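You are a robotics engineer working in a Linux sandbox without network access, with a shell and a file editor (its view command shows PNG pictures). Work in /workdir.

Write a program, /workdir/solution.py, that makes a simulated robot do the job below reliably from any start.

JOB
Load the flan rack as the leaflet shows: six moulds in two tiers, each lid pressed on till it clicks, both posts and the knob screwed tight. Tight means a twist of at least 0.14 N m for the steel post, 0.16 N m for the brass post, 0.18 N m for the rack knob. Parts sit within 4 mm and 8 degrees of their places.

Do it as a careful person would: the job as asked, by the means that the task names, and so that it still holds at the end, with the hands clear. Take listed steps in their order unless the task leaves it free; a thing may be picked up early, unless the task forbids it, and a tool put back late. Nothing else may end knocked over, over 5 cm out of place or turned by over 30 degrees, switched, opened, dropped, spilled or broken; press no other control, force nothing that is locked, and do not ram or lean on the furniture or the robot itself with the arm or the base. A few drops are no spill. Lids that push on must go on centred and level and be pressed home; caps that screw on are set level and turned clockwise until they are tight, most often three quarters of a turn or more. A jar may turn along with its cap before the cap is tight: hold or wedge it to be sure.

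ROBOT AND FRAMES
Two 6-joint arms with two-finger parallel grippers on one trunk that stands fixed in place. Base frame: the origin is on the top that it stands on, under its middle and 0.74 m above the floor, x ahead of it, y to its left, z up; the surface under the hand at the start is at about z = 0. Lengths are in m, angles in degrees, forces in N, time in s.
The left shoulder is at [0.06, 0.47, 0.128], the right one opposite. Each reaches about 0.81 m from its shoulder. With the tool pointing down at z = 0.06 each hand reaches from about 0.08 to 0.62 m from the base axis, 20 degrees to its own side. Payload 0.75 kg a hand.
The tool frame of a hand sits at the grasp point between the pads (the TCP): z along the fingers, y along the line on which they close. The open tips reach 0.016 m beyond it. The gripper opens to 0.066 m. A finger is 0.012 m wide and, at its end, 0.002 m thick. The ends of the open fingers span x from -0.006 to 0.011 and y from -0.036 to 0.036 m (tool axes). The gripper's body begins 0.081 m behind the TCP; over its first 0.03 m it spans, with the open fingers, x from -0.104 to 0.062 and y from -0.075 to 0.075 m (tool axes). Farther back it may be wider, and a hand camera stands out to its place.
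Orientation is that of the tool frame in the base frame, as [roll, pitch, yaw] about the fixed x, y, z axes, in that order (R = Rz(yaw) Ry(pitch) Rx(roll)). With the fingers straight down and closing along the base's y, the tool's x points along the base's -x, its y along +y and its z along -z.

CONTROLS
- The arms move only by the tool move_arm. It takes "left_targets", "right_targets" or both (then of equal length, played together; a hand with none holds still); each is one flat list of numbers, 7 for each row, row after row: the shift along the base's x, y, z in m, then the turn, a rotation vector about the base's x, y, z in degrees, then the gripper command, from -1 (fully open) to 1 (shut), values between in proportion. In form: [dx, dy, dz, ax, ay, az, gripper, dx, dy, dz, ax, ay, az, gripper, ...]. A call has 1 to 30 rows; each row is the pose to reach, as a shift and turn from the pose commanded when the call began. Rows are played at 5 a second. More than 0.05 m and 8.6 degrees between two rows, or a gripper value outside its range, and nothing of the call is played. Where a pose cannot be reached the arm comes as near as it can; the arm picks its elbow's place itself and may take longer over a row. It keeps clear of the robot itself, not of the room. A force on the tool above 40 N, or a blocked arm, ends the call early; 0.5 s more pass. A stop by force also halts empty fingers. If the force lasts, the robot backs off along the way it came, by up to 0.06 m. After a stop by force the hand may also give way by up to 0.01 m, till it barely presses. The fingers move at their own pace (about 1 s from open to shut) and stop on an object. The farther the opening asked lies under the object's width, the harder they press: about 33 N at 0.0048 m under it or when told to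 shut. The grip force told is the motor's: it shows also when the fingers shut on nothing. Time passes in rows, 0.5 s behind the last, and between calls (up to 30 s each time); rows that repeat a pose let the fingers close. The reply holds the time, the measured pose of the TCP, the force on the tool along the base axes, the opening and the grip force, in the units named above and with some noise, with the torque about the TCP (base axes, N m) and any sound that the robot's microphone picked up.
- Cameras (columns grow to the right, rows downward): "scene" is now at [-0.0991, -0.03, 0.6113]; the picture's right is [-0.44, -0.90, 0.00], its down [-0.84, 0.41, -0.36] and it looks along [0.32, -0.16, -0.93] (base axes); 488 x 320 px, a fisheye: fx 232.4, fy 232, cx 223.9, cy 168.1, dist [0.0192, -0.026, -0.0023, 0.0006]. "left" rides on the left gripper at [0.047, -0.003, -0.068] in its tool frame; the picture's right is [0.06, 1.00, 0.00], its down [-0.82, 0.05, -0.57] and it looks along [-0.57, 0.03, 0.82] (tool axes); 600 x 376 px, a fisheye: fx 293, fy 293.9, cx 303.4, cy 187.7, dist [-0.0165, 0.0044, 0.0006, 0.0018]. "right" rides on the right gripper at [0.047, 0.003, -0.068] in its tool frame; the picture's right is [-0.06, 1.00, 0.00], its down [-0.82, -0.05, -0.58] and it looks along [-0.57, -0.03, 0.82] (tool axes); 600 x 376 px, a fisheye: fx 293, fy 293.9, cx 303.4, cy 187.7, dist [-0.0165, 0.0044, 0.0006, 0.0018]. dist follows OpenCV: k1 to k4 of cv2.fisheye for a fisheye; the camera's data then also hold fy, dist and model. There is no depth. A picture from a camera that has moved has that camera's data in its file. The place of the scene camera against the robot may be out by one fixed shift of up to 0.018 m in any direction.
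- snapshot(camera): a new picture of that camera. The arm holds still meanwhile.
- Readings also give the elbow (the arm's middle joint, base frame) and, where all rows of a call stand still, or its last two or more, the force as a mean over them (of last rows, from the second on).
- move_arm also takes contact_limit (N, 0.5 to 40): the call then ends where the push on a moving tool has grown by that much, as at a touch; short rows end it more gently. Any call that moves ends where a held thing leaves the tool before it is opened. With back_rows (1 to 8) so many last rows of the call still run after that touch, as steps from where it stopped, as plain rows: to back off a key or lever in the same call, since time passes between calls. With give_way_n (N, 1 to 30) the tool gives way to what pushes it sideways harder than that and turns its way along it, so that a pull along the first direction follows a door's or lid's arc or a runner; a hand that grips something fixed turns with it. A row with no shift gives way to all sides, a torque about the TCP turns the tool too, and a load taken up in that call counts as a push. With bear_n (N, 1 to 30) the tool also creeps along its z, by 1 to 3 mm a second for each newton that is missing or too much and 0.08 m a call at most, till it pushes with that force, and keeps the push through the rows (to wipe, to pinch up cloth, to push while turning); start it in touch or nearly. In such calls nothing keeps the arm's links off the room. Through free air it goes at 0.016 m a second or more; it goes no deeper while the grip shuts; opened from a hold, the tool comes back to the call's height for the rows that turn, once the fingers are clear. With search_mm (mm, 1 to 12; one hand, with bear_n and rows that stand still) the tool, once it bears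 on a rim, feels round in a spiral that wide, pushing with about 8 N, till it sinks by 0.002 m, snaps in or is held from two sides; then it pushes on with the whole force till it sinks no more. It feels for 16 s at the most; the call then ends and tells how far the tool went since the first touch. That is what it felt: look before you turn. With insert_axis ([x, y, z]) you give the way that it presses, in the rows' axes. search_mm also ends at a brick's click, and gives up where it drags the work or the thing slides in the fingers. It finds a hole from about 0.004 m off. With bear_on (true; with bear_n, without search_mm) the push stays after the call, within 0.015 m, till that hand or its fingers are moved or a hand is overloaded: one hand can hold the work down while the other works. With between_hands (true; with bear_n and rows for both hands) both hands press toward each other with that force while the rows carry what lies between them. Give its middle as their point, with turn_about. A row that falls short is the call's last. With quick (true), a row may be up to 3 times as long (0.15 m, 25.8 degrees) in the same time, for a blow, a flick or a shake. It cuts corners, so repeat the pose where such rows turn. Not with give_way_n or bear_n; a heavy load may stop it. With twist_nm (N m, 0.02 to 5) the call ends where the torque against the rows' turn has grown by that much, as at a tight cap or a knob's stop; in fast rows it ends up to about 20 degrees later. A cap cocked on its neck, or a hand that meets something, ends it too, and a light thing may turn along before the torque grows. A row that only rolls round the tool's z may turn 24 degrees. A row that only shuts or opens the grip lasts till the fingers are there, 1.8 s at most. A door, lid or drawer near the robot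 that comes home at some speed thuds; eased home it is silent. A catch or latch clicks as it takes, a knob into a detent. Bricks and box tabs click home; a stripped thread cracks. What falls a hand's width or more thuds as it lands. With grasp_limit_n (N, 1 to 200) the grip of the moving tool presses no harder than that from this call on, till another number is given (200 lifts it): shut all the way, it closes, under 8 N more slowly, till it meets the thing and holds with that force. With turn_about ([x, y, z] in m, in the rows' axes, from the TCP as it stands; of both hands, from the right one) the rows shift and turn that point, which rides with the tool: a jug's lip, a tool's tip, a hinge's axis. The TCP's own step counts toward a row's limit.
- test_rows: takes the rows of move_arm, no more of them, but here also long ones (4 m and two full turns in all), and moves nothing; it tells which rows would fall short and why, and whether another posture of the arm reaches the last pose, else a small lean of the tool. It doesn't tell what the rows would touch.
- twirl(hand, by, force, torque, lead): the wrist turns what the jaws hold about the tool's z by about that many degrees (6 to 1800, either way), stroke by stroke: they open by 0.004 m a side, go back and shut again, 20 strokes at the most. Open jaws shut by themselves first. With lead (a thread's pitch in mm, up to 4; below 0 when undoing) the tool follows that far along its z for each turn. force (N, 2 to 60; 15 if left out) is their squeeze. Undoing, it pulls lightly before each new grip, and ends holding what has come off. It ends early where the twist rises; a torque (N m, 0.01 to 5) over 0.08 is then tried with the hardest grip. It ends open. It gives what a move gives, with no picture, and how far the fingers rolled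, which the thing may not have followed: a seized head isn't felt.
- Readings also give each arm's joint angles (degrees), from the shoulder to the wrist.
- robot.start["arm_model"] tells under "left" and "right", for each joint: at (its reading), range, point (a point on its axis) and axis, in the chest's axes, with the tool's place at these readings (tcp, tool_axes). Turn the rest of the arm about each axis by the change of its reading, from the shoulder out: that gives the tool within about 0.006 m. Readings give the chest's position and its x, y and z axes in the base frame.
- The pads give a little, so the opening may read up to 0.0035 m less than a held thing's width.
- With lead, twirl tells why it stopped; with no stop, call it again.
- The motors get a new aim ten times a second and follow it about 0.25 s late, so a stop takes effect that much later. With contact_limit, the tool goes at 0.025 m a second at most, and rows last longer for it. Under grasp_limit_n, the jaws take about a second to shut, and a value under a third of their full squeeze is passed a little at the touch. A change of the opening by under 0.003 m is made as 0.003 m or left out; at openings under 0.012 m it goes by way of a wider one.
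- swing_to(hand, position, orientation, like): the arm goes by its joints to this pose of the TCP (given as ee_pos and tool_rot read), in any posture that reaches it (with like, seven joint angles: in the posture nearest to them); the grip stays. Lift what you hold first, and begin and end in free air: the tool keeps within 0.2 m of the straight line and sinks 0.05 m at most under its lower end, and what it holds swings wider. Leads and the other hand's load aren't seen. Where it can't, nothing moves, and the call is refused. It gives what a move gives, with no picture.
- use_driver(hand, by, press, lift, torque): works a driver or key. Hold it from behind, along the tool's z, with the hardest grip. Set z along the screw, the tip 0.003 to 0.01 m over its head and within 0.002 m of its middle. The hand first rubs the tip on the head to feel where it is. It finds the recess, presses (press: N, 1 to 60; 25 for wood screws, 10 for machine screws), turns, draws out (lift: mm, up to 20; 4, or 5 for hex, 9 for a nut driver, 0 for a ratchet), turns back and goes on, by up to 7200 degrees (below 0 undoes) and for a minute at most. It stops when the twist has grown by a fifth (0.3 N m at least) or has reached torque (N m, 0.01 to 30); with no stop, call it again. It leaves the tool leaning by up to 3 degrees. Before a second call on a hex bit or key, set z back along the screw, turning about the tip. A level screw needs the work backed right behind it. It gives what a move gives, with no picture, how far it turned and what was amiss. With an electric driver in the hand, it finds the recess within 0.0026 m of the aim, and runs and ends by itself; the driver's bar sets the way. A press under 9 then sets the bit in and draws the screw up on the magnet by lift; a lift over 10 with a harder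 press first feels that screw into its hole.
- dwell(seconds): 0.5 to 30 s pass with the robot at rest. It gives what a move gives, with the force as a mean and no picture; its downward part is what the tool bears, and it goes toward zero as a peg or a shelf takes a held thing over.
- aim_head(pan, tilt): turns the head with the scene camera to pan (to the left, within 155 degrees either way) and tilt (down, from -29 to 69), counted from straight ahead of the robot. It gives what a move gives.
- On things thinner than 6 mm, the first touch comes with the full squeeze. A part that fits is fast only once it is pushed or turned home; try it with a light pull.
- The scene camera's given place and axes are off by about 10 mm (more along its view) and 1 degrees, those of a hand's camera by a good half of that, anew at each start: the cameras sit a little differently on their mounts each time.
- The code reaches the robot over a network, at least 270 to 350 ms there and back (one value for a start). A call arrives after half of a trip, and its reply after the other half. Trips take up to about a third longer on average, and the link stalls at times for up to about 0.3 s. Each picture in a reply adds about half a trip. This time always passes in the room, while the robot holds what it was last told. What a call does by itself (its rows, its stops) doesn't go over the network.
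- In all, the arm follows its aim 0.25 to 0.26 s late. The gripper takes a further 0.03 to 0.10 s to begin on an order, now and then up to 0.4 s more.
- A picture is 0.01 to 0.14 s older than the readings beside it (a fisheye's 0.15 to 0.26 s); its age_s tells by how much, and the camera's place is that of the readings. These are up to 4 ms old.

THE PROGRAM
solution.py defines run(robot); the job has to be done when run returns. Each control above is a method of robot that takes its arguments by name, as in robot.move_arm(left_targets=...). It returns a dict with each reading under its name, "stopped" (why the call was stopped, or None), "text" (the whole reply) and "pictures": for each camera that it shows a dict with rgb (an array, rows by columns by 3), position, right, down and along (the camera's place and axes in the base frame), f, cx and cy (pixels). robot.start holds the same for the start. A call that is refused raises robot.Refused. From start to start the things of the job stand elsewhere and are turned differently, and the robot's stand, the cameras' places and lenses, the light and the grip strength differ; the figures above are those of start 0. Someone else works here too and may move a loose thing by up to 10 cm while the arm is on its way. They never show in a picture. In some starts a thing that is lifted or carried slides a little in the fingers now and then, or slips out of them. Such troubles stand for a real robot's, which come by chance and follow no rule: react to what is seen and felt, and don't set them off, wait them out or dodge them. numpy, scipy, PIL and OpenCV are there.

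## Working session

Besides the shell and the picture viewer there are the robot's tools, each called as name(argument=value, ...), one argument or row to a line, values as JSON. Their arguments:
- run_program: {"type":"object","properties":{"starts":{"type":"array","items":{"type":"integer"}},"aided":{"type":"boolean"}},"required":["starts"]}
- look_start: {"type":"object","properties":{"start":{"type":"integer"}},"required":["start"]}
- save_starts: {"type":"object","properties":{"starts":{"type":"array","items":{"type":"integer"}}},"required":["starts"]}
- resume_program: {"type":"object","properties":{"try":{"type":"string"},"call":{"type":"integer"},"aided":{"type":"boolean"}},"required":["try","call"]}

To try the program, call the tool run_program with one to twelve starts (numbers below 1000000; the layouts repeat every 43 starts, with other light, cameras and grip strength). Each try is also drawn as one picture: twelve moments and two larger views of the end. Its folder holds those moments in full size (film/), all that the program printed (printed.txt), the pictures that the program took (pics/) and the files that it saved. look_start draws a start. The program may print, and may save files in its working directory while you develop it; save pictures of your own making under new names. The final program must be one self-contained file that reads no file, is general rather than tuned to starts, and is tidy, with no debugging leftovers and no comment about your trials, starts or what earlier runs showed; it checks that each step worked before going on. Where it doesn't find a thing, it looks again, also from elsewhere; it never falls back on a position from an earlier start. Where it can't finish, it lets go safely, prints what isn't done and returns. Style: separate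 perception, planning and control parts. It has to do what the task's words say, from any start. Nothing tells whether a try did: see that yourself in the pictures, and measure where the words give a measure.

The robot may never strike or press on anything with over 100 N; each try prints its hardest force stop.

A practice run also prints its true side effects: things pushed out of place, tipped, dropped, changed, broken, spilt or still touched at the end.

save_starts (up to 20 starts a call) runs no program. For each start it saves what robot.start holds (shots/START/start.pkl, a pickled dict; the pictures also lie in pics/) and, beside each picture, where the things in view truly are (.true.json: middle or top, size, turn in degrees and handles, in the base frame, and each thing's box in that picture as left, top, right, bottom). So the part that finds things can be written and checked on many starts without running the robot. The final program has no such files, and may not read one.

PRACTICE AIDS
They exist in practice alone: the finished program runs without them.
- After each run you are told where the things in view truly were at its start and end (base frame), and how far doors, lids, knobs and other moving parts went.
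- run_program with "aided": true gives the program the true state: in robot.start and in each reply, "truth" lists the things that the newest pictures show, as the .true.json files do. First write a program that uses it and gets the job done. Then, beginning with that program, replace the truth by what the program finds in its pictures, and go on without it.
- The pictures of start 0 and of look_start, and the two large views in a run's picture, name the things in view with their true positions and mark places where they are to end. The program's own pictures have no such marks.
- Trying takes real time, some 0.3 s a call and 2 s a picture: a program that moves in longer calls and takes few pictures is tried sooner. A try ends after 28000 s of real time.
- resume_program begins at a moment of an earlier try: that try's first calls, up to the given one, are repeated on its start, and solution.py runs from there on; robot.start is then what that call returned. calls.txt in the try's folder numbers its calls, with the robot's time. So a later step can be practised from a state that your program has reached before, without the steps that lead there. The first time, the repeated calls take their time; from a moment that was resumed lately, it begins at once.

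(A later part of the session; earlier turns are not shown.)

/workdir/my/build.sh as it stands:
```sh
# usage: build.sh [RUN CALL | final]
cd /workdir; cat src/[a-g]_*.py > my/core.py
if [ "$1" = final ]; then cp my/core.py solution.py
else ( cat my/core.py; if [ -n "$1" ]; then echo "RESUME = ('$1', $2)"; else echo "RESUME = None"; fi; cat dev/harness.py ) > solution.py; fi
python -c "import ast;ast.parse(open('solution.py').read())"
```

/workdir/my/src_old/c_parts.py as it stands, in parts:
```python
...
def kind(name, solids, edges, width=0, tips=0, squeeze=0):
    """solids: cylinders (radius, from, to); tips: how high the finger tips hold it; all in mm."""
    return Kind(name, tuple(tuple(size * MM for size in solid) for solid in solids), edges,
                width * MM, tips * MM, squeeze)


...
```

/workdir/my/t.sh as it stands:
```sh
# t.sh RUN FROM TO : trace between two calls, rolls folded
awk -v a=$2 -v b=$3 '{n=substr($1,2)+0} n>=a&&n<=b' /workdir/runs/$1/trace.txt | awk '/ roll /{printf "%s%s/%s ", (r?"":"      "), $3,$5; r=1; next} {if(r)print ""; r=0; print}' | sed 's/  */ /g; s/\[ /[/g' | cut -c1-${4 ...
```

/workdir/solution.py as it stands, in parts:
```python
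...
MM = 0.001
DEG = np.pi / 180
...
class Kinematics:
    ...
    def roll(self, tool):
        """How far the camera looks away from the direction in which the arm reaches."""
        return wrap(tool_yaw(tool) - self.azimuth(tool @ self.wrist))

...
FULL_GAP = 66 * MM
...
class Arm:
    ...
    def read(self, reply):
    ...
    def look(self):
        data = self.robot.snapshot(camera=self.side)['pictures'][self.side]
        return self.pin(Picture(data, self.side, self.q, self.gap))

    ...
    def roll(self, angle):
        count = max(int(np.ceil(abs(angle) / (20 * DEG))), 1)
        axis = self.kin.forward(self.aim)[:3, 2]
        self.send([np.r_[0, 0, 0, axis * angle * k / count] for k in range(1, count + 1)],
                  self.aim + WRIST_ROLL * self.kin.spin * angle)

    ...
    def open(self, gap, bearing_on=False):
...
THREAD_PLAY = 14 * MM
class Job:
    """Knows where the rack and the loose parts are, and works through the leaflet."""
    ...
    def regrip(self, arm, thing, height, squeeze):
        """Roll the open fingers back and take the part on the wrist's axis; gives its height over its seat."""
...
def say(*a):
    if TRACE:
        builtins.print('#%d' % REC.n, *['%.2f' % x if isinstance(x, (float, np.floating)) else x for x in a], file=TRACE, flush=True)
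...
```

```bash
cd /workdir && cat src/d_search.py
```

```text
# ======================================================================================
# Perception: locating a part whose place is roughly known
# ======================================================================================
def edge_contrast(picture, edges, frames):
    """For each of many trial frames, how much of an edge shows at each model point (0 to 1)."""
    local = inverse(picture.pose) @ frames
    at = picture.pixels(edges.points @ local[:, :3, :3].transpose(0, 2, 1) + local[:, None, :3, 3])
    middle = local[len(local) // 2]
    along, outward = (picture.pixels(apply(middle, edges.points + 1e-4 * way))
                      - picture.pixels(apply(middle, edges.points)) for way in (edges.along, edges.outward))
    normal = along[:, ::-1] * [1, -1] / (np.linalg.norm(along, axis=1)[:, None] + 1e-12)
    normal *= np.where((outward * normal).sum(1) < 0, -1.5, 1.5)[:, None]
    image = picture.softened(edges.channel)
    outside, inside = picture.sample(image, at + normal), picture.sample(image, at - normal)
    slope = (outside - inside) / 3
    if edges.channel == 'colour':
        slope = np.linalg.norm(slope, axis=-1) / ((outside + inside).mean(-1) / 2 + 10)
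    slope = slope * edges.sign if edges.sign else np.abs(slope)
    return np.tanh(np.maximum(slope, 0) / (2 * edges.strength)) * picture.shows(at)


def frame_scores(picture, model, frames, blockers=()):
    """How well the model's edges show in each of the trial frames, which lie near the middle one."""
    middle, eye = frames[len(frames) // 2], picture.pose[:3, 3]
    scores = np.zeros(len(frames))
    for edges in model(apply(inverse(middle), eye)):
        edges = only(edges, ~behind(eye, apply(middle, edges.points), blockers))
        if len(edges.points):
            scores += edge_contrast(picture, edges, frames).sum(1)
    return scores


def best_frame(picture, model, frames, blockers=()):
    return frames[frame_scores(picture, model, frames, blockers).argmax()]


def shifted_frames(frame, *ranges):
    """The frame at every point of a grid of shifts along the base's axes."""
    shifts = np.stack(np.meshgrid(*ranges, indexing='ij'), -1).reshape(-1, 3)
    frames = np.tile(frame, (len(shifts), 1, 1))
    frames[:, :3, 3] += shifts
    return frames


def locate(picture, model, guess, sigma, blockers=(), reaches=(4, 3, 2, 2)):
    eye = picture.pose[:3, 3]
    return fit_edges(picture, model, guess, sigma, reaches, lambda points: behind(eye, points, blockers))


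def best_fit(fits):
    return max(fits, key=lambda fit: fit.support)


def fullest_fit(fits):
    """The best of fits that differ in how much of the part they have in view."""
    return max(fits, key=lambda fit: fit.support * fit.matches)


def with_pattern(picture, kind, frame, sigma, blockers=(), reaches=(4, 3, 2, 2)):
    """Locate a plate whose middle is known, turning it so that its rings and holes lie on those in the picture."""
    guesses = []
    for middle in span(kind.period / 2, 15 * DEG)[1:]:
        frames = np.array([turned(frame, middle + yaw) for yaw in span(7.5 * DEG, 0.75 * DEG)])
        scores = frame_scores(picture, kind.edges, frames, blockers)
        guesses.append((scores.max() - scores.mean(), frames[scores.argmax()]))
    guesses.sort(key=lambda guess: -guess[0])
    fit = best_fit(locate(picture, kind.edges, guess, sigma, blockers, reaches) for _, guess in guesses[:2])
    turn = yaw_of(inverse(frame) @ fit.pose)
    return fit._replace(pose=turned(fit.pose, wrap(turn, kind.period) - turn))


def sight(picture, kind, guess, blockers=(), tilt=0.4 * DEG):
    """Locate a part that stands or lies within a few millimetres of the guess."""
    flat, model = span(6 * MM, MM), kind.outline(guess)
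    guess = best_frame(picture, model, shifted_frames(guess, flat, flat, span(4.5 * MM, 1.5 * MM)), blockers)
    sigma = sigmas(3 * MM, 2 * MM, tilt, 3 * DEG if kind.period or lies(guess) else 1e-6)
    if kind.period:
        return with_pattern(picture, kind, guess, sigma, blockers)
    return locate(picture, model, guess, sigma, blockers)


def fallen_poses(kind, place):
    """The ways in which a dropped part comes to rest on this place: on its side, propped up, or on top of others."""
    def resting(tilt, way):
        turn, foot = rot(tilt * heading(way + np.pi / 2)), kind.solids[0][0] * np.sin(tilt)
        return pose(place + foot * UP - turn[:, 2] * [1, 1, 0] * kind.height / 2, turn)

    if kind.prone:
        return [resting(kind.prone, way) for way in np.arange(0, 360, 4) * DEG]
    return ([resting(tilt * DEG, way) for tilt in range(4, 29, 4) for way in np.arange(0, 2 * np.pi, 4.5 / tilt)]
            + [upright(place + height * UP) for height in np.arange(0, 50, 4) * MM])


def stud_shows(picture, kind, blockers, frame):
    """How far a thin bar shows where the stud of a lying post belongs; below 0 if that place looks bare."""
    eye = picture.pose[:3, 3]
    side = np.cross(frame[:3, 2], eye - frame[:3, 3])
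    axis = apply(frame, np.linspace(kind.bears + 5 * MM, kind.height - 3 * MM, 10)[:, None] * UP)
    pixels = picture.project(axis + np.reshape([9, -9, -1.5, 0, 1.5], (-1, 1, 1)) * MM * side / np.linalg.norm(side))
    colours = picture.sample(picture.softened('colour'), pixels)
    contrast = np.linalg.norm(colours[:2, None] - colours[2:], axis=-1).min(0).max(0) / (colours.mean() + 10)
    seen = picture.shows(pixels).all(0) & ~behind(eye, axis, [*blockers, (frame, *kind.solids[0])])
    return (np.tanh(contrast / 0.2) - 0.5) @ seen


def search_fallen(picture, kind, place, blockers=()):
    """Locate a part that has fallen near this place on the ground."""
    def likeliest(frame):
        frames = shifted_frames(frame, flat, flat, [0])
        scores = frame_scores(picture, kind.outline(frame), frames, blockers)
        return scores.max(), frames[scores.argmax()]

    flat, sigma = span(42 * MM, 2 * MM), sigmas(3 * MM, (3 if kind.prone else 10) * MM, 4 * DEG, 3 * DEG)
    guesses = [max(map(likeliest, alike), key=lambda guess: guess[0])[1]
               for alike in np.array_split(fallen_poses(kind, place), 24)]
    fit = fullest_fit(locate(picture, kind.outline(guess), guess, sigma, blockers, (6, 4, 3, 2, 2)) for guess in guesses)
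    if kind in (STEEL, BRASS):
        ways = fit.pose, fit.pose @ pose(kind.bears * UP, rot([0, np.pi, 0]))
        return fit._replace(pose=max(ways, key=partial(stud_shows, picture, kind, blockers)))
    return with_pattern(picture, kind, fit.pose, sigmas(MM, MM, DEG, 3 * DEG), blockers) if kind.period else fit


def slipped_holds(hold, tips):
    """The hold slid along the pads by every small amount, and tipped between them by each of these angles."""
    slips = np.array(list(product(span(10 * MM, MM), span(12 * MM, MM), tips)))
    pads = TIP - [0, 0, 6 * MM]
    changes = np.tile(np.eye(4), (len(slips), 1, 1))
    changes[:, :3, :3] = Rotation.from_rotvec(slips[:, 2:] * [0, 1, 0]).as_matrix()
    changes[:, :3, 3] = pads - changes[:, :3, :3] @ pads + slips[:, [0, 0, 1]] * [1, 0, 1]
    return changes @ hold


def sight_held(picture, kind, tool, hold):
    """Locate a part in the fingers. That it has slid, tipped or turned is believed only if it shows clearly."""
    def refined(guess, reaches):
        return locate(picture, kind.held_edges, guess, sigmas(2 * MM, 2 * MM, 2 * DEG), reaches=reaches)

    fit = refined(tool @ hold, (6, 4, 3, 2, 2))
    guesses = [best_frame(picture, kind.held_edges, tool @ slipped_holds(hold, middle + span(3 * DEG, 1.5 * DEG)))
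               for middle in span(15 * DEG, 7.5 * DEG)]
    slipped = best_fit(refined(guess, (4, 3, 2, 2)) for guess in guesses)
    if slipped.support > fit.support + (0.12 if fit.support > 0.5 else 0):
        fit = slipped
    return with_pattern(picture, kind, fit.pose, sigmas(MM, MM, 0.5 * DEG, 3 * DEG)) if kind.period else fit


def sight_rack(picture, rack, blockers=(), guess=None):
    """Locate the base by all that shows of the rack."""
    guess, flat = rack.level_pose() if guess is None else guess, span(9.6 * MM, 1.2 * MM)
    guess = best_frame(picture, rack.edges, shifted_frames(guess, flat, flat, [0]), blockers)
    return locate(picture, rack.edges, guess, sigmas(4 * MM, 3 * MM, 0.5 * DEG, 3 * DEG), blockers, (8, 4, 3, 2, 2))


def search_rack(picture, rack, blockers):
    """Locate the base of a rack that may have been pushed aside and turned."""
    fit = sight_rack(picture, rack, blockers)
    if fit.support > 0.6:
        return fit
    flat = span(0.11, 3 * MM)
    guess = best_frame(picture, rack.edges, shifted_frames(rack.level_pose(), flat, flat, [0]))
    guess = best_frame(picture, rack.edges, np.array([turned(guess, yaw) for yaw in span(58 * DEG, 2 * DEG)]))
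    return best_fit([fit, sight_rack(picture, rack, blockers, guess)])


# ======================================================================================
# Perception: searching the table
# ======================================================================================
class Grid:
    """Places on the table, rows along x and columns along y."""

    STEP = 2 * MM

    def __init__(self, low, high):
        xs, ys = (np.arange(a, b, self.STEP) for a, b in zip(low[:2], high))
        self.points = np.stack(np.meshgrid(xs, ys, [0.0], indexing='ij'), -1)[:, :, 0]
        self.shape = self.points.shape[:2]

    def distances(self, centre):
        return np.hypot(self.points[..., 0] - centre[0], self.points[..., 1] - centre[1])

    def view(self, picture, channel, height):
        """The picture redrawn on the level plane at this height, and where it shows that plane."""
        pixels, eye = picture.project(self.points + height * UP), picture.pose[:3, 3]
        steep = self.distances(eye) < 1.7 * (eye[2] - height)
        return picture.sample(picture.channel(channel), pixels), picture.shows(pixels) & steep


TABLE = Grid((-0.1, -0.7), (0.72, 0.7))

# From above, each part shows discs (heights, radii in mm) that differ from what lies around them
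# in one of the ways listed. A flan is yellow, or else bleached by a highlight. A place that has
# less of the look than least is not taken for the part.
Look = namedtuple('Look', 'contrasts heights inside outside least', defaults=[0.35])
LOOKS = {
    RINGED: Look({'yellow': -0.15}, [5], 80, 100),
    BASE: Look({'yellow': -0.15}, [14], 80, 100),
    SHELF: Look({'yellow': -0.15}, [2], 80, 100),
    COVER: Look({'warm': -0.6}, [2], 80, 100),
    MOULD: Look({'yellow': 0.3, 'shade': 0.5}, [41], 20, 32, 0.37),
    LID: Look({'red': 0.6}, [5], 24, 36),
    KNOB: Look({'lively': -0.8}, [22], 10, 24),
    STEEL: Look({'yellow': -0.12}, [69], 4, 16, 0.55),
    BRASS: Look({'yellow': 0.25}, [12, 32, 52], 3, 17, 0.55),
}
# A part that is not clearly seen standing is looked for lying, and then less strictly.
SECOND_LOOKS = [
    (BRASS, Look({'yellow': 0.25}, [10], 3, 38, 0.55)),
    (MOULD, Look({'yellow': -0.12}, [35], 11, 38, 0.5)),
    (STEEL, Look({'yellow': -0.12}, [12], 3, 42, 0.55)),
    (STEEL, LOOKS[STEEL]._replace(least=0.35)),
]


def likeness(pictures, look, grid, level=TRAY_FLOOR / 2):
    """For each place, how much of this look it has (up to 1). Steep views count most."""
    total, weight = np.zeros((2,) + grid.shape, np.float32)
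    pad = int(look.outside * MM / grid.STEP) + 2

    def samples(image, angle):
        """The padded image inside and outside the disc, on two opposite sides."""
        corners = [pad + np.round(radius * MM / grid.STEP * heading(angle + half)[:2]).astype(int)
                   for half in (0, np.pi) for radius in (look.inside, look.outside)]
        return [image[row:row + grid.shape[0], column:column + grid.shape[1]] for row, column in corners]

    def excess(image, angle):
        a, beside_a, b, beside_b = samples(image, angle)
        return np.minimum(a - beside_a, b - beside_b)

    for picture, height in product(pictures, look.heights):
        views = [grid.view(picture, channel, level + height * MM) for channel in look.contrasts]
        images = [np.pad(cv2.GaussianBlur(values, (0, 0), 1.1) / contrast, pad)
                  for (values, _), contrast in zip(views, look.contrasts.values())]
        seen, eye = np.pad(views[0][1], pad), picture.pose[:3, 3]
        steepness = (1 + (grid.distances(eye) / (eye[2] - level)) ** 2) ** -2
        for angle in np.arange(8) * np.pi / 8:
            counts = steepness * np.all(samples(seen, angle), axis=0)
            total += counts * np.tanh(np.max([excess(image, angle) for image in images], axis=0))
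            weight += counts
    return total / (weight + 1.5 * len(look.heights))


def peaks(score, grid, spacing, count, least):
    """The best places on a score map, at least spacing apart."""
    score, found = score.copy(), []
    while len(found) < count and score.max() > least:
        found.append(grid.points[np.unravel_index(score.argmax(), grid.shape)])
        score[grid.distances(found[-1]) < spacing] = least
    return found


def likeliest_place(picture, kind, near, within):
    """The place near the given one that looks most like such a part, or None."""
    half = within + LOOKS[kind].outside * MM
    grid = Grid(near - half, near + half)
    places = peaks(likeness([picture], LOOKS[kind], grid, near[2]) * (grid.distances(near) < within), grid, 0, 1, 0.15)
    return places[0] + near[2] * UP if places else None


def sight_loose(picture, thing, within, blockers, tilt):
    """Locate a loose part that may have moved by so much since it was seen; if at all, it may also have fallen."""
    kind, guess = thing.kind, thing.pose
    if tilt_of(guess) > DEG:
        tilt = max(tilt, 2 * DEG)
    elif within:
        place = likeliest_place(picture, kind, thing.position, within)
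        guess = guess if place is None else upright(place, yaw_of(guess))
    fit = sight(picture, kind, guess, blockers, tilt)
    if within and (fit.support < 0.5 or lies(guess)):
        fallen = search_fallen(picture, kind, thing.extent[0], blockers)
        if fallen.support > max(fit.support + 0.1, 0.45) and fallen.matches > 30:
            return fallen
    return fit


def sight_plate(picture, kind, near):
    """Locate a plate from a rough place, with a camera whose tilt may be off."""
    def rim(eye):
        return kind.edges(eye)[:1]

    def found_from(place):
        guess = best_frame(picture, rim, shifted_frames(upright(place), *[span(12 * MM, 2 * MM)] * 3))
        guess = locate(picture, rim, guess, sigmas(10 * MM, 10 * MM, 4 * DEG), reaches=(8, 6, 4, 3)).pose
        return with_pattern(picture, kind, guess, sigmas(10 * MM, 10 * MM, 4 * DEG, 4 * DEG), reaches=(6, 4, 3, 2, 2))

    likeliest = likeliest_place(picture, kind, near, 0.07)
    fit = found_from(near if likeliest is None else likeliest)
    return fit if fit.support > 0.6 else best_fit([fit, found_from(near)])


def best_sighting(pictures, place, sighting):
    """The best fit that sighting(picture) gives in those pictures that show most around the place."""
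    around = place + 70 * MM * heading(np.arange(24) * 15 * DEG)
    pictures = sorted(pictures, key=lambda picture: flat_distance(picture.pose[:3, 3], place)
                      - picture.shows(picture.project(around)).mean())
    return fullest_fit(map(sighting, pictures[:3]))


def find_plates(pictures):
    """Rough places of the base and the shelf: the two ringed plates, the base nearer the middle."""
    fits, around = [], 50 * MM * heading(np.arange(12) * 30 * DEG)
    for picture in pictures:
        for place in peaks(likeness([picture], LOOKS[RINGED], TABLE), TABLE, 0.15, 3, 0.35):
            is_blue = np.median(picture.sample(picture.channel('warm'), picture.project(place + around))) < -0.15
            if not is_blue:
                fits.append(sight_plate(picture, RINGED, place + TRAY_FLOOR * UP))
    places = []
    for fit in sorted(fits, key=lambda fit: -fit.support):
        if fit.support > 0.5 and all(flat_distance(fit.pose[:3, 3], place) > 0.15 for place in places):
            places.append(fit.pose[:3, 3] * [1, 1, 0])
    if len(places) < 2:
        raise Trouble('the base and the shelf are not both in view')
    return sorted(places[:2], key=lambda place: abs(place[1]))


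def hide_things(pictures, things):
    around = heading(np.arange(24) * 15 * DEG)
    for picture, (frame, radius, low, high) in product(pictures, solids_of(things)):
        rims = np.vstack([(radius + 3 * MM) * around + height * UP for height in (low, high)])
        hull = cv2.convexHull(picture.project(apply(frame, rims)).round().astype(np.int32))
        cv2.fillConvexPoly(picture.hidden, hull, 1)


def depth_in(mask):
    return cv2.distanceTransform(mask.astype(np.uint8), cv2.DIST_L2, 5) * Grid.STEP


def grown(mask, distance):
    """The mask widened by this distance; narrowed if it is negative."""
    return depth_in(~mask) <= distance if distance > 0 else depth_in(mask) > -distance


class Ground:
    """What covers the table: bare wood, trays, or something foreign that has to be kept clear of."""

    def __init__(self, pictures, things):
        seen_by, floor_by, tray_by = np.zeros((3,) + TABLE.shape)
        for camera in {picture.camera for picture in pictures}:
            views = [(*TABLE.view(picture, 'yellow', 3 * MM), TABLE.view(picture, 'red', 3 * MM)[0])
                     for picture in pictures if picture.camera == camera]
            colours = np.vstack([np.c_[yellow[seen], red[seen]] for yellow, seen, red in views])
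            wood = np.median(colours[(colours[:, 0] > 0.38) & (colours[:, 1] > 0.14)], axis=0)
            for yellow, seen, red in views:
                floor = seen & (cv2.blur(yellow, (3, 3)) > wood[0] - 0.2)
                seen_by += seen
                floor_by += floor
                tray_by += floor & (cv2.blur(red, (3, 3)) < wood[1] - 0.17)
        floor = floor_by > 0.4 * seen_by
        tray = floor & (tray_by > 0.5 * floor_by)
        covered = [TABLE.distances(thing.position) < thing.kind.radius + 10 * MM for thing in things]
        labels = cv2.connectedComponents(grown(np.any([floor] + covered, axis=0), -6 * MM).astype(np.uint8))[1]
        self.table = grown(grown(labels == 1 + np.bincount(labels.ravel())[1:].argmax(), 31 * MM), -25 * MM)
        self.tray = grown(grown(tray, -4 * MM), 4 * MM) & self.table
        self.wood = floor & self.table & ~tray
        self.foreign = grown(grown((seen_by > 0) & ~self.table, -10 * MM), 10 * MM)

    def level(self, place, radius):
        """The height of what a part stands on, judged by what lies around it."""
        around = np.abs(TABLE.distances(place) - radius - 15 * MM) < 5 * MM
        return TRAY_FLOOR if self.tray[around].sum() > self.wood[around].sum() else 0.0


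def take_stock(pictures, known, shoulders, missed):
    """Find the ground, and roughly where those loose parts are that are not yet known.

    missed lists things that a closer look has not borne out; their places count less.
    """
    hide_things(pictures, known)
    free = TABLE.distances((0, 0)) > TRUNK_RADIUS + 20 * MM
    for shoulder in shoulders:
        free &= TABLE.distances(shoulder) > MOUNT_RADIUS
    found, ground = [], None
    for kind, look in [(kind, LOOKS[kind]) for kind in STOCK] + SECOND_LOOKS:
        if kind.twist:
            ground = ground or Ground(pictures, known + found)
            free &= grown(ground.table, -look.outside * MM / 2)
        count = STOCK[kind] - sum(thing.kind is kind for thing in known + found)
        if not count:
            continue
        misses = sum(TABLE.distances(thing.extent[0]) < 35 * MM for thing in missed if thing.kind is kind)
        score = likeness(pictures, look, TABLE) * free * 0.75 ** misses
        things = [Thing(kind, upright(place + TRAY_FLOOR / 2 * UP))
                  for place in peaks(score, TABLE, 1.8 * kind.radius, count, look.least)]
        for thing in things if kind.period else ():
            fit = best_sighting(pictures, thing.position, partial(sight_plate, kind=kind, near=thing.position))
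            thing.pose = turned(thing.pose, yaw_of(fit.pose))
        hide_things(pictures, things)
        found += things
    for thing in found:
        thing.pose[2, 3] = ground.level(thing.position, thing.kind.radius)
    return ground, found


# ======================================================================================
# Perception: the errors in the arms' readings
# ======================================================================================
def solve_calibration(kin, mount, sightings, height):
    """Joint offsets and camera mount that make several sightings of one plate agree.

    A sighting is the joints' readings and the camera's pose in the plate's frame. Also gives
    the plate's pose.
    """
    first = kin.forward(sightings[0][0]) @ mount @ inverse(sightings[0][1])
    plate = upright([*first[:2, 3], height], yaw_of(first))
    aligned = []
    for q, camera in sightings:
        turn = yaw_of(kin.forward(q) @ mount @ inverse(camera)) - yaw_of(plate)
        aligned.append((q, upright((0, 0, 0), turn - wrap(turn, BASE.period)) @ camera))
    noise = sigmas(0.3 * MM, 0.3 * MM, 0.1 * DEG, 0.1 * DEG)
    prior = np.r_[np.array([0.6, 0.6, 0.6, 2, 2, 2]) * DEG, [0.2 * MM] * 3, np.array([0.15, 0.4, 0.15]) * DEG,
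                  sigmas(30 * MM, MM, 1e-5, 1)]

    def misses(scaled):
        x = scaled * prior
        return np.concatenate([step_between(kin.forward(q + x[:6]) @ nudged(mount, x[6:12]),
                                            nudged(plate, x[12:]) @ camera) / noise
                               for q, camera in aligned] + [scaled])

    result = least_squares(misses, np.zeros(18))
    if np.sqrt(np.mean(result.fun ** 2)) > 2.5:
        raise Trouble('the views of a plate do not agree')
    x = result.x * prior
    return x[:6], nudged(mount, x[6:12]), nudged(plate, x[12:])


def shoulder_errors(shoulders, sightings):
    """The turn of each arm about its shoulder that brings their sightings of the base together."""
    slopes = np.array([[*np.cross(UP, seen[:3, 3] - shoulder)[:2], 1] for shoulder, seen in zip(shoulders, sightings)])
    miss = np.r_[(sightings[1] - sightings[0])[:2, 3], wrap(yaw_of(sightings[1]) - yaw_of(sightings[0]), BASE.period)]
    noise = np.array([2 * MM, 2 * MM, 0.6 * DEG])
    system = np.vstack([slopes.T * [1, -1] / noise[:, None], np.eye(2) / (1.5 * DEG)])
    return np.linalg.lstsq(system, np.r_[miss / noise, 0, 0], rcond=None)[0]
```

```bash
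cd /workdir && cat dev/exp_twist.py; cat my/probe.py; cat my/tight.py; grep -n "===" runs/029_start44/trace.txt | head -30; sh my/t.sh 029_start44 281 345 200
```

```text
_wind = Arm.wind
def _yaws():
    return ' '.join('%s %s' % (t['name'].split()[-1 if 'rack' in t['name'] else 0], t['yaw']) for t in REC.truth if t['name'] in ('steel post', 'brass post', 'rack shelf', 'rack cover', 'rack knob', 'flan rack base'))
class _Done(Exception): pass
def _probe(s, goal, stride):
    stride = min(stride, 10 * DEG) if stride < 30 * DEG else stride
    while True:
        step = min(stride, s.roll_left(1))
        if step < 0.9 * DEG: return []
        s.roll(step)
        if s.twist - np.mean(s.idle_twists) > 0.07: break
        s.idle_twists.append(s.twist)
    idle = np.mean(s.idle_twists); say("PROBE", 'idle %.3f n %d left %.0f' % (idle, len(s.idle_twists), s.roll_left(1) / DEG))
    for k in range(20):
        t = [s.twist]
        for _ in range(7):
            s.play([s.aim]); t.append(s.twist)
        s.look(); t = np.array(t) - idle
        say("PROBE", 2 * k, '%.0f %.0f =%.1f' % (t[:4].mean() * 100, t[4:].mean() * 100, t.mean() * 100), re.sub('[a-z]+ ', '', _yaws()) if k else _yaws())
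        if t.mean() > 0.27 or s.roll_left(1) < 2 * DEG: break
        s.roll(2 * DEG)
    s.open(FULL_GAP); s.look(); say("PROBE", 'open', _yaws())
    raise RuntimeError('done')
Arm.wind = _probe
import sys; sys.path.insert(0,'/workdir/my')
from v import *
from scipy.spatial.transform import Rotation as Ro
L,C=load(sys.argv[1]); line=''
for n in range(int(sys.argv[2]),max(C)+1):
    c=C[n]; s='left' if 'left_targets' in c['kw'] else 'right' if 'right_targets' in c['kw'] else None
    if not s: continue
    rows=np.reshape(c['kw'][s+'_targets'],(-1,7)); r=c['r']; z=Ro.from_euler('xyz',r[s+'_tool_rot'],degrees=True).as_matrix()[:,2]
    if abs(rows[-1,3:6]@z)>.1: print(line); line='%d t %.1f roll %2.0f q6 %.1f gap %.1f:'%(n,r['t'],rows[-1,3:6]@z,r[s+'_joint angles'][6],r[s+'_finger_gap']*1e3)
    line+=' %2.0f'%(-100*np.dot(r[s+'_wrist_torque'],z))
    last=r[s+'_joint angles'][6]
    if abs(rows[-1,3:6]@z)<.1 and C.get(n+1,{}).get('name')=='snapshot': line+='  q6 %.1f t %.1f'%(last,r['t'])
print(line)
import sys,re,glob; sys.path.insert(0,'/workdir/my')
from v import load
for pre in sys.argv[1:]:
  for d in sorted(glob.glob('/workdir/runs/%s*'%pre)):
    run=d.split('/')[-1]; L,C=load(run); print(run)
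    lines=open(d+'/trace.txt').read().split('\n'); name=None; seq=[]
    def yaw(n,what):
        for k in range(n,0,-1):
            for t in (C.get(k,{}).get('r') or {}).get('truth',[]):
                if t['name']==what: return t['yaw']
    def nextyaw(n,what):
        for k in range(n,max(C)+1):
            for t in (C.get(k,{}).get('r') or {}).get('truth',[]):
                if t['name']==what: return t['yaw']
    for l in lines:
        m=re.search(r'=== .* tighten the (\w+)',l)
        if m: name=m[1]
        m=re.match(r'#(\d+) +regrip h (\S+) N (\S+)',l)
        if m: n0=int(m[1]); seq=[]; N=m[3]
        m=re.match(r'#(\d+) +roll (\d+) twist (\S+)',l)
        if m: seq.append((int(m[2]),float(m[3])))
        m=re.match(r'#(\d+) +wound (.*) idle (\S+)',l)
        if m and m[2] not in('[]','0.00'):
            n=int(m[1]); idle=float(m[3]); k=next((i for i,s in enumerate(seq) if s[1]-idle>.07),0)
            dy=lambda w:(lambda a,b:'?' if a is None or b is None else '%.0f'%((b-a+180)%360-180))(yaw(n0,w),nextyaw(n,w))
            print('  %-5s N%s'%(name,N[:2]),' '.join('%d/%.0f'%(a,(b-idle)*100) for a,b in seq[max(k-1,0):][-9:]),'| steel',dy('steel post') if name!='steel' else '','shelf',dy('rack shelf'),'cover',dy('rack cover'),'base',dy('flan rack base'))
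1:#0 === t 0 cpu 1 put on a mould 17
3:#65 === t 144 cpu 25 put on a mould 17
22:#86 === t 196 cpu 26 put on a mould 16
33:#102 === t 228 cpu 28 put on a mould 16
52:#125 === t 272 cpu 29 put on a mould 15
71:#150 === t 317 cpu 31 put on a lid 14
94:#181 === t 377 cpu 32 put on a lid 13
116:#209 === t 422 cpu 34 put on a lid 12
138:#239 === t 471 cpu 36 put on a steel post 11
149:#258 === t 508 cpu 38 put on a steel post 11
168:#281 === t 550 cpu 40 tighten the steel post 11
266:#389 === t 694 cpu 41 put on a shelf 10
287:#433 === t 775 cpu 47 put on a brass post 9
306:#457 === t 819 cpu 48 tighten the brass post 9
411:#581 === t 974 cpu 49 put on a mould 8
430:#610 === t 1024 cpu 51 put on a mould 7
441:#626 === t 1055 cpu 53 put on a mould 7
460:#658 === t 1110 cpu 54 put on a mould 6
483:#732 === t 1255 cpu 62 put on a mould 6
495:#789 === t 1374 cpu 69 put on a mould 6
506:#811 === t 1420 cpu 70 put on a mould 6
532:#842 === t 1473 cpu 72 put on a lid 5
554:#872 === t 1531 cpu 74 put on a lid 4
576:#903 === t 1582 cpu 76 put on a lid 3
598:#932 === t 1632 cpu 78 put on a cover 2
615:#955 === t 1676 cpu 81 put on a knob 1
652:#1016 === t 1767 cpu 82 tighten the knob 1
#281 sight_held steel post shot 281 sup 0.67 52 d [0.3 1.4 -0.2] [1.5 -0.3 0. ]
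#281 sight_rack rack shot 281 sup 0.59 88 d [-0.1 0.3 -0.2] [0.4 -0. -0.7]
#281 on stud True [0. -0.2 4.5] true [325. -72.] z 18.0 tilt 0 yaw -97.0 r 0.0 ang -52.0 dyaw 1.0 base [325. -72.] -98.0
#281 === t 550 cpu 40 tighten the steel post 11
#282 swivel 150.00 foot moved [-1.6 -2.9 -0.5]
 -86/-0.13 -86/-0.12 -86/-0.08 
#288 sight steel post shot 288 sup 0.63 70 d [0.3 -0.1 -0.5] [0. -0.1 0. ]
#292 settle n 4 [0.1 -0.6] z 2.49 tilt [-0.3 -0.6] elbow 79
#294 shut gap 18.00 N 32.80
#294 regrip h 3.97 N 40 true [325. -72.] z 18.0 tilt 0 yaw 114.0 r 0.0 ang -52.0 dyaw -189.1 base [325. -72.] -98.0 | plate true [325. -72.] z 0.0 tilt 0 yaw -98.0 r 0.0 ang -52.0 dyaw 0.0 base [325. 
 60/0.14 60/0.11 60/0.10 60/0.17 60/0.15 24/0.14 
#300 wound [] idle 0.13
 -108/-0.10 -108/-0.08 -108/-0.12 
#306 sight steel post shot 306 sup 0.61 68 d [-0. 0.1 -0.7] [-0. -0. -0.]
#306 settle n 0 [-0.2 0. ] z 3.23 tilt [-0.2 -0.8] elbow 79
#308 shut gap 18.00 N 32.50
#308 regrip h 3.24 N 40 true [325. -72.] z 17.0 tilt 0 yaw 150.0 r 0.0 ang -52.0 dyaw -153.1 base [325. -72.] -98.0 | plate true [325. -72.] z 0.0 tilt 0 yaw -98.0 r 0.0 ang -52.0 dyaw 0.0 base [325. 
 60/0.12 60/0.09 60/0.12 60/0.10 60/0.16 23/0.18 
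#314 wound [] idle 0.12
 -108/-0.11 -108/-0.11 -108/-0.16 
#320 sight steel post shot 320 sup 0.71 79 d [-0.2 0.1 -1.3] [0.1 -0. 0. ]
#321 settle n 0 [-0.2 0. ] z 3.50 tilt [0.4 -0. ] elbow 79
#323 shut gap 18.00 N 32.80
#323 regrip h 1.93 N 40 true [325. -72.] z 16.0 tilt 0 yaw -173.0 r 0.0 ang -52.0 dyaw -75.0 base [325. -72.] -98.0 | plate true [325. -72.] z 0.0 tilt 0 yaw -98.0 r 0.0 ang -52.0 dyaw 0.0 base [325. 
 20/0.13 20/0.15 20/0.13 20/0.14 20/0.16 20/0.11 20/0.12 20/0.12 20/0.09 20/0.11 20/0.09 20/0.09 20/0.15 20/0.14 20/0.14 20/0.14 4/0.16 
#340 wound [] idle 0.13
 -108/-0.11 -108/-0.13 -108/-0.08 
```

```bash
cd /workdir && cat > dev/exp_more.py <<'EOF'

def _yaws():
    return ' '.join('%s %s' % (t['name'].split()[-1 if 'rack' in t['name'] else 0], t['yaw']) for t in REC.truth if t['name'] in ('steel post', 'rack shelf', 'rack cover', 'flan rack base'))
def _more(s, arm, thing):
    arm.look(); say('PROBE', 'tight', _yaws())
    for stroke in range(3):
        arm.open(thing.kind.width + THREAD_PLAY)
        s.regrip(arm, thing, 0, 50)
        say('PROBE', 'stroke', _yaws())
        for k in range(8):
            t = []
            for _ in range(2):
                arm.roll(3 * DEG); t.append(arm.twist - np.mean(arm.idle_twists))
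            arm.look()
            say('PROBE', 6 * k + 6, '%.0f %.0f' % tuple(np.array(t) * 100), 'gap %.1f' % (arm.gap / MM), _yaws(), arm.sounds)
    arm.open(FULL_GAP); arm.look(); say('PROBE', 'open', _yaws())
    raise RuntimeError('done')
Job.release = _more
EOF
sh my/build.sh 029_start44 281 && cat dev/exp_more.py >> solution.py && python -c "import ast;ast.parse(open('solution.py').read())" && sh my/t.sh 029_start44 345 390 160
```

```text
 -108/-0.08 
#346 sight steel post shot 346 sup 0.75 83 d [0.1 0.2 -0.4] [-0.1 0.1 0. ]
#348 settle n 2 [-0. 0.3] z 2.94 tilt [0.2 -0.6] elbow 79
#350 shut gap 18.00 N 32.90
#350 regrip h 1.56 N 40 true [325. -72.] z 15.0 tilt 0 yaw -135.0 r 0.0 ang -52.0 dyaw -37.0 base [325. -72.] -98.0 | plate true [325. -72.] z 0.0 tilt 0 yaw -9
 20/0.07 20/0.11 20/0.13 20/0.16 20/0.15 20/0.12 20/0.10 20/0.17 20/0.13 20/0.12 20/0.18 20/0.12 20/0.12 20/0.12 20/0.22 4/0.28 4/0.29 4/0.28 4/0.30 4/0.35 4/0.
#371 wound [9.3 15.1 16.9 15.8 17.7 22.3 24.4] idle 0.13
 -108/-0.15 -108/-0.10 -108/-0.12 
#377 sight steel post shot 377 sup 0.74 81 d [-0.9 -0.9 -0.8] [-0.2 0.2 0. ]
#379 settle n 1 [-0.1 -0.1] z -4.16 tilt [-0.2 -0.4] elbow 80
#381 shut gap 18.00 N 32.80
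#381 regrip h 0.72 N 50.00 true [325. -72.] z 14.0 tilt 0 yaw -89.0 r 0.0 ang -52.0 dyaw 9.0 base [325. -72.] -98.0 | plate true [325. -72.] z 0.0 tilt 0 yaw -9
 10/0.22 4/0.32 4/0.37 2/0.36 1/0.37 
#386 wound [9.3 19. 24.8 23.3 24.8] idle 0.12
#386 release: foot [323. -71. 9.4] tilt 1.5 q [57.1 27.7 80.2 -1.8 72.3 -141.5] true [325. -72.] z 14.0 tilt 0 yaw -91.0 r 0.0 ang -52.0 dyaw 7.0 base [325. -72
#389 === t 694 cpu 41 put on a shelf 10
#389 choose left shelf at [410. 284. 6.] lean 16 yaw -40 cost 53 spot None seat [326.3 -71.3 82.2]
```

resume_program(
  try="029_start44",
  call=281,
  aided=true,
)

```text
start 44: the program ran to its end; ended at 804 s after 227 calls; force stops 0; side effects: none; picture: runs/033_start44/film.png
truly, at the start (base frame, m): flan rack base middle [0.325, -0.072, 0.013], turned -98.0 degrees; flan mould middle [0.15, 0.274, 0.021], turned -119.0 degrees; flan mould middle [0.233, 0.25, 0.027], turned -90.0 degrees; flan mould middle [0.215, 0.149, 0.027], turned 97.0 degrees; flan mould middle [0.298, 0.1, 0.027], turned -90.0 degrees; flan mould middle [0.384, 0.1, 0.027], turned -90.0 degrees; flan mould middle [0.468, 0.1, 0.027], turned -90.0 degrees; rack shelf middle [0.406, 0.282, 0.013], turned -90.0 degrees; rack cover middle [0.406, -0.422, 0.013], turned -90.0 degrees; mould lid middle [0.233, -0.48, 0.017], turned -90.0 degrees; mould lid middle [0.233, -0.39, 0.017], turned -90.0 degrees; mould lid middle [0.118, -0.235, 0.011], turned 148.0 degrees; mould lid middle [0.298, -0.24, 0.017], turned -90.0 degrees; mould lid middle [0.384, -0.24, 0.017], turned -90.0 degrees; mould lid middle [0.468, -0.24, 0.017], turned -90.0 degrees; steel post middle [0.312, 0.168, 0.052], turned -90.0 degrees
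truly, at the end (base frame, m): flan rack base middle [0.325, -0.072, 0.013], turned -98.0 degrees; flan mould middle [0.15, 0.274, 0.021], turned -119.0 degrees; flan mould middle [0.346, -0.124, 0.035], turned -146.0 degrees; flan mould middle [0.215, 0.149, 0.027], turned 97.0 degrees; flan mould middle [0.269, -0.065, 0.035], turned -99.0 degrees; flan mould middle [0.359, -0.028, 0.035], turned -99.0 degrees; flan mould middle [0.468, 0.1, 0.027], turned -90.0 degrees; rack shelf middle [0.406, 0.282, 0.013], turned -90.0 degrees; rack cover middle [0.406, -0.422, 0.013], turned -90.0 degrees; mould lid middle [0.233, -0.48, 0.017], turned -90.0 degrees; mould lid middle [0.269, -0.065, 0.062], turned -59.0 degrees; mould lid middle [0.359, -0.028, 0.062], turned 88.0 degrees; mould lid middle [0.298, -0.24, 0.017], turned -90.0 degrees; mould lid middle [0.346, -0.124, 0.062], turned -108.0 degrees; mould lid middle [0.468, -0.24, 0.017], turned -90.0 degrees; steel post middle [0.325, -0.072, 0.06], turned -92.0 degrees
n
    try: _job(REC)
         ~~~~^^^^^
  File "solution.py", line 2206, in run
    job.work()
    ~~~~~~~~^^
  File "solution.py", line 2290, in outer
    r = inner(self, *a, **kw)
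  File "solution.py", line 2190, in work
    self.step()
    ~~~~~~~~~^^
  File "solution.py", line 2290, in outer
    r = inner(self, *a, **kw)
  File "solution.py", line 2176, in step
    self.tighten()
    ~~~~~~~~~~~~^^
  File "solution.py", line 2141, in tighten
    self.release(arm, thing)
    ~~~~~~~~~~~~^^^^^^^^^^^^
  File "solution.py", line 2400, in _more
    raise RuntimeError('done')
RuntimeError: done
```

```bash
cd /workdir && grep -E "PROBE|wound|regrip" runs/033_start44/trace.txt | cut -c1-170
```

```text
#292    regrip h 3.94 N 40 true [325. -72.] z 18.0 tilt 0 yaw 114.0 r 0.0 ang -52.0 dyaw -189.1 base [325. -72.] -98.0 | plate true [325. -72.] z 0.0 tilt 0 yaw -98.0 r 0
#298    wound [] idle 0.13
#312    regrip h 3.17 N 40 true [325. -72.] z 17.0 tilt 0 yaw 150.0 r 0.0 ang -52.0 dyaw -153.1 base [325. -72.] -98.0 | plate true [325. -72.] z 0.0 tilt 0 yaw -98.0 r 0
#318    wound [] idle 0.12
#332    regrip h 2.30 N 40 true [325. -72.] z 16.0 tilt 0 yaw -174.0 r 0.0 ang -52.0 dyaw -76.0 base [325. -72.] -98.0 | plate true [325. -72.] z 0.0 tilt 0 yaw -98.0 r 0
#349    wound [] idle 0.12
#359    regrip h 1.38 N 40 true [325. -72.] z 15.0 tilt 0 yaw -137.0 r 0.0 ang -52.0 dyaw -39.0 base [325. -72.] -98.0 | plate true [325. -72.] z 0.0 tilt 0 yaw -98.0 r 0
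#378    wound [ 23.9  21.   26.9  23.9] idle 0.12
#392    regrip h 0.54 N 50.00 true [325. -72.] z 14.0 tilt 0 yaw -89.0 r 0.0 ang -52.0 dyaw 9.0 base [325. -72.] -98.0 | plate true [325. -72.] z 0.0 tilt 0 yaw -98.0 r 0
#399    wound [ 16.4  17.2  19.7  26.2  21.   22.6  22.3] idle 0.12
#400 PROBE tight base -98.0 shelf -90.0 cover -90.0 steel -91.0
#411    regrip h 0.79 N 50 true [325. -72.] z 14.0 tilt 0 yaw -91.0 r 0.0 ang -52.0 dyaw 7.0 base [325. -72.] -98.0 | plate true [325. -72.] z 0.0 tilt 0 yaw -98.0 r 0.0 
#411 PROBE stroke base -98.0 shelf -90.0 cover -90.0 steel -91.0
#414 PROBE 6 24 17 gap 18.0 base -98.0 shelf -90.0 cover -90.0 steel -91.0 []
#417 PROBE 12 17 7 gap 18.0 base -98.0 shelf -90.0 cover -90.0 steel -91.0 []
#420 PROBE 18 16 17 gap 18.3 base -98.0 shelf -90.0 cover -90.0 steel -91.0 []
#423 PROBE 24 21 17 gap 18.0 base -98.0 shelf -90.0 cover -90.0 steel -91.0 []
#426 PROBE 30 19 7 gap 18.0 base -98.0 shelf -90.0 cover -90.0 steel -91.0 []
#429 PROBE 36 18 17 gap 18.0 base -98.0 shelf -90.0 cover -90.0 steel -91.0 []
#432 PROBE 42 25 17 gap 18.0 base -98.0 shelf -90.0 cover -90.0 steel -91.0 []
#435 PROBE 48 18 13 gap 18.0 base -98.0 shelf -90.0 cover -90.0 steel -91.0 []
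#444    regrip h 0.66 N 50 true [325. -72.] z 14.0 tilt 0 yaw -91.0 r 0.0 ang -52.0 dyaw 7.0 base [325. -72.] -98.0 | plate true [325. -72.] z 0.0 tilt 0 yaw -98.0 r 0.0 
#444 PROBE stroke base -98.0 shelf -90.0 cover -90.0 steel -91.0
#447 PROBE 6 25 19 gap 18.0 base -98.0 shelf -90.0 cover -90.0 steel -91.0 []
#450 PROBE 12 20 15 gap 18.0 base -98.0 shelf -90.0 cover -90.0 steel -91.0 []
#453 PROBE 18 17 20 gap 18.0 base -98.0 shelf -90.0 cover -90.0 steel -91.0 []
#456 PROBE 24 20 19 gap 18.0 base -98.0 shelf -90.0 cover -90.0 steel -91.0 []
#459 PROBE 30 19 13 gap 18.0 base -98.0 shelf -90.0 cover -90.0 steel -91.0 []
#462 PROBE 36 18 21 gap 18.0 base -98.0 shelf -90.0 cover -90.0 steel -91.0 []
#465 PROBE 42 25 20 gap 18.0 base -98.0 shelf -90.0 cover -90.0 steel -92.0 []
#468 PROBE 48 17 15 gap 18.0 base -98.0 shelf -90.0 cover -90.0 steel -92.0 []
#481    regrip h 0.68 N 50 true [325. -72.] z 14.0 tilt 0 yaw -91.0 r 0.0 ang -52.0 dyaw 7.0 base [325. -72.] -98.0 | plate true [325. -72.] z 0.0 tilt 0 yaw -98.0 r 0.0 
#481 PROBE stroke base -98.0 shelf -90.0 cover -90.0 steel -91.0
#484 PROBE 6 18 21 gap 18.0 base -98.0 shelf -90.0 cover -90.0 steel -92.0 []
#487 PROBE 12 20 16 gap 18.0 base -98.0 shelf -90.0 cover -90.0 steel -92.0 []
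#490 PROBE 18 16 19 gap 18.0 base -98.0 shelf -90.0 cover -90.0 steel -92.0 []
#493 PROBE 24 25 20 gap 18.0 base -98.0 shelf -90.0 cover -90.0 steel -92.0 []
#496 PROBE 30 14 12 gap 18.0 base -98.0 shelf -90.0 cover -90.0 steel -92.0 []
#499 PROBE 36 17 19 gap 18.0 base -98.0 shelf -90.0 cover -90.0 steel -92.0 []
#502 PROBE 42 22 25 gap 18.0 base -98.0 shelf -90.0 cover -90.0 steel -92.0 []
#505 PROBE 48 15 12 gap 18.0 base -98.0 shelf -90.0 cover -90.0 steel -92.0 []
#508 PROBE open base -98.0 shelf -90.0 cover -90.0 steel -92.0
```

```bash
cd /workdir && ls runs | tr '\n' ' '; python my/tight.py 02 2>&1 | grep -E "^0|knob|steel N" | cut -c1-150 | grep -B3 knob | tail -90
```

```text
002_start1 003_start1 004_start1 004_start2 005_start1 006_start1 007_start1 008_start1 009_start0 009_start11 009_start12 009_start14 009_start16 009_start18 009_start2 009_start3 009_start4 009_start5 009_start7 009_start9 010_start0 010_start3 010_start5 010_start7 011_start12 011_start16 011_start3 011_start5 012_start16 012_start3 013_start16 013_start3 014_start16 014_start3 015_start16 015_start3 016_start3 017_start1 017_start2 017_start3 017_start4 017_start6 017_start8 018_start7 018_start8 018_start9 019_start10 019_start11 020_start11 020_start12 021_start10 021_start13 021_start14 021_start4 021_start8 021_start9 022_start10 022_start15 022_start17 022_start18 022_start19 022_start4 023_start17 024_start17 025_start43 025_start48 025_start50 025_start54 025_start59 025_start61 026_start8 027_start8 028_start8 029_start44 029_start45 029_start46 029_start49 029_start52 029_start55 030_start49 031_start49 032_start44 033_start44 020_start12
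  steel N40 20/6 19/22 | steel  shelf 0 cover 0 base 0
  steel N40 10/16 4/18 4/27 1/24 | steel  shelf 0 cover 0 base 0
  knob  N20 20/-2 20/20 4/21 4/23 1/24 | steel 0 shelf -1 cover -8 base 0
--
  steel N40 10/15 4/18 4/19 4/21 4/22 4/2 4/16 | steel  shelf 0 cover 0 base 0
  steel N50 10/15 4/18 4/19 4/20 4/22 4/9 4/19 | steel  shelf 0 cover 0 base 0
  steel N62 10/18 4/16 4/17 4/17 4/22 1/24 1/25 | steel  shelf 0 cover 0 base 0
  knob  N20 20/5 20/18 4/20 4/23 1/22 | steel 0 shelf -1 cover -6 base 0
021_start14
  steel N40 20/2 20/20 4/25 1/25 | steel  shelf 0 cover 0 base 0
  knob  N20 20/-2 20/18 4/19 4/22 1/22 1/22 | steel 0 shelf -1 cover -6 base 0
--
  steel N40 10/23 1/22 4/13 4/18 4/19 4/23 1/28 | steel  shelf 0 cover 0 base 0
021_start8
  steel N40 20/4 20/22 1/23 1/20 | steel  shelf 0 cover 0 base 0
  knob  N20 20/3 20/15 4/21 4/25 1/20 | steel 0 shelf -1 cover -8 base 0
--
  steel N40 10/14 4/15 4/18 4/19 4/20 4/11 4/10 | steel  shelf 0 cover 0 base 0
  steel N50 10/13 4/9 4/16 4/23 1/20 4/11 4/11 | steel  shelf 0 cover 0 base 0
  steel N62 10/21 4/16 4/22 1/15 4/28 | steel  shelf 0 cover 0 base 0
  knob  N20 20/-1 20/15 4/23 1/19 4/26 | steel 0 shelf 0 cover -6 base 0
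--
  steel N40 20/2 20/19 4/17 | steel  shelf 0 cover 0 base 0
  steel N40 10/24 1/25 1/18 | steel  shelf 0 cover 0 base 0
  steel N50 10/20 4/21 4/23 1/15 4/14 4/24 1/16 | steel  shelf 0 cover 0 base 0
  knob  N20 20/6 20/18 4/29 1/20 | steel 0 shelf -1 cover -8 base 0
022_start15
  steel N40 20/-4 20/13 4/12 4/18 4/25 1/19 4/20 3/27 | steel  shelf 0 cover 0 base 0
  steel N50 10/17 4/25 1/27 | steel  shelf 0 cover 0 base 0
  knob  N20 20/3 20/19 4/21 4/23 1/23 | steel -1 shelf -2 cover -10 base 0
022_start17
  steel N40 20/1 20/13 4/15 4/19 4/22 1/20 4/23 | steel  shelf 0 cover 0 base 0
  steel N50 10/20 4/18 4/12 4/14 4/23 1/22 1/19 | steel  shelf 0 cover 0 base 0
  knob  N20 20/2 20/17 4/27 1/18 4/18 4/26 1/22 | steel -4 shelf -6 cover -13 base 0
--
022_start19
  steel N40 20/-2 20/-4 20/1 20/15 4/18 4/17 4/25 1/21 2/29 | steel  shelf 0 cover 0 base 0
  steel N50 10/14 4/21 4/18 4/10 4/22 1/13 4/20 | steel  shelf 0 cover 0 base 0
  knob  N20 20/-1 20/20 4/20 4/26 | steel -1 shelf 0 cover -9 base 0
022_start4
  steel N40 20/5 20/12 4/9 4/17 4/21 4/15 4/17 4/18 | steel  shelf 0 cover 0 base 0
  steel N50 10/29 1/25 1/20 | steel  shelf 0 cover 0 base 0
  knob  N20 20/4 20/21 4/23 1/17 4/24 1/23 1/24 | steel -1 shelf -2 cover -11 base 0
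--
  steel N40 20/0 20/17 4/20 | steel  shelf 0 cover 0 base 0
  steel N40 10/18 4/13 4/20 4/21 3/21 2/18 4/16 | steel  shelf 0 cover 0 base 0
  steel N50 10/19 4/15 4/18 4/21 4/23 1/20 2/18 | steel  shelf 0 cover 0 base 0
  knob  N20 20/4 20/17 4/23 1/23 | steel -1 shelf -1 cover -7 base -1
025_start48
  steel N40 20/1 20/10 4/20 4/19 4/24 3/28 1/26 | steel  shelf 0 cover 0 base 0
  steel N50 10/27 1/25 1/29 | steel  shelf 0 cover 0 base 0
  knob  N20 20/2 20/18 4/24 1/25 | steel 0 shelf 0 cover -7 base 0
025_start50
  steel N40 60/-1 60/13 4/14 4/20 4/18 4/23 3/30 | steel  shelf 0 cover 0 base 0
  steel N50 10/17 4/22 4/22 2/18 4/11 4/14 4/27 | steel  shelf 0 cover 0 base 0
  knob  N20 20/2 20/8 4/6 4/13 4/14 4/15 4/22 2/20 | steel 0 shelf 0 cover -4 base 0
  knob  N25 10/25 1/20 1/24 | steel -4 shelf -4 cover -8 base 0
025_start54
  steel N40 20/7 4/12 4/17 4/15 4/23 4/15 3/14 | steel  shelf 0 cover 0 base 0
  steel N50 10/13 4/21 4/20 4/14 4/12 4/23 4/20 | steel  shelf 0 cover 0 base 0
  knob  N20 20/5 20/18 3/23 1/17 1/23 | steel 0 shelf 0 cover -8 base 0
--
  steel N40 20/5 20/16 4/21 | steel  shelf 0 cover 0 base 0
  steel N40 10/14 4/19 4/27 2/26 1/16 3/17 4/17 | steel  shelf 0 cover 0 base 0
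  steel N50 10/10 4/14 4/21 4/18 4/17 4/18 4/23 | steel  shelf 0 cover 0 base 0
  knob  N20 20/2 20/18 3/19 3/23 1/21 1/22 | steel 0 shelf -1 cover -8 base 0
025_start61
  steel N40 20/0 20/9 4/11 4/17 4/24 4/22 2/23 2/19 | steel  shelf 0 cover 0 base 0
  steel N50 10/26 1/20 1/19 4/12 4/18 4/20 4/25 | steel  shelf 0 cover 0 base 0
  knob  N20 20/6 20/20 1/25 1/27 | steel 0 shelf 0 cover -12 base 0
```

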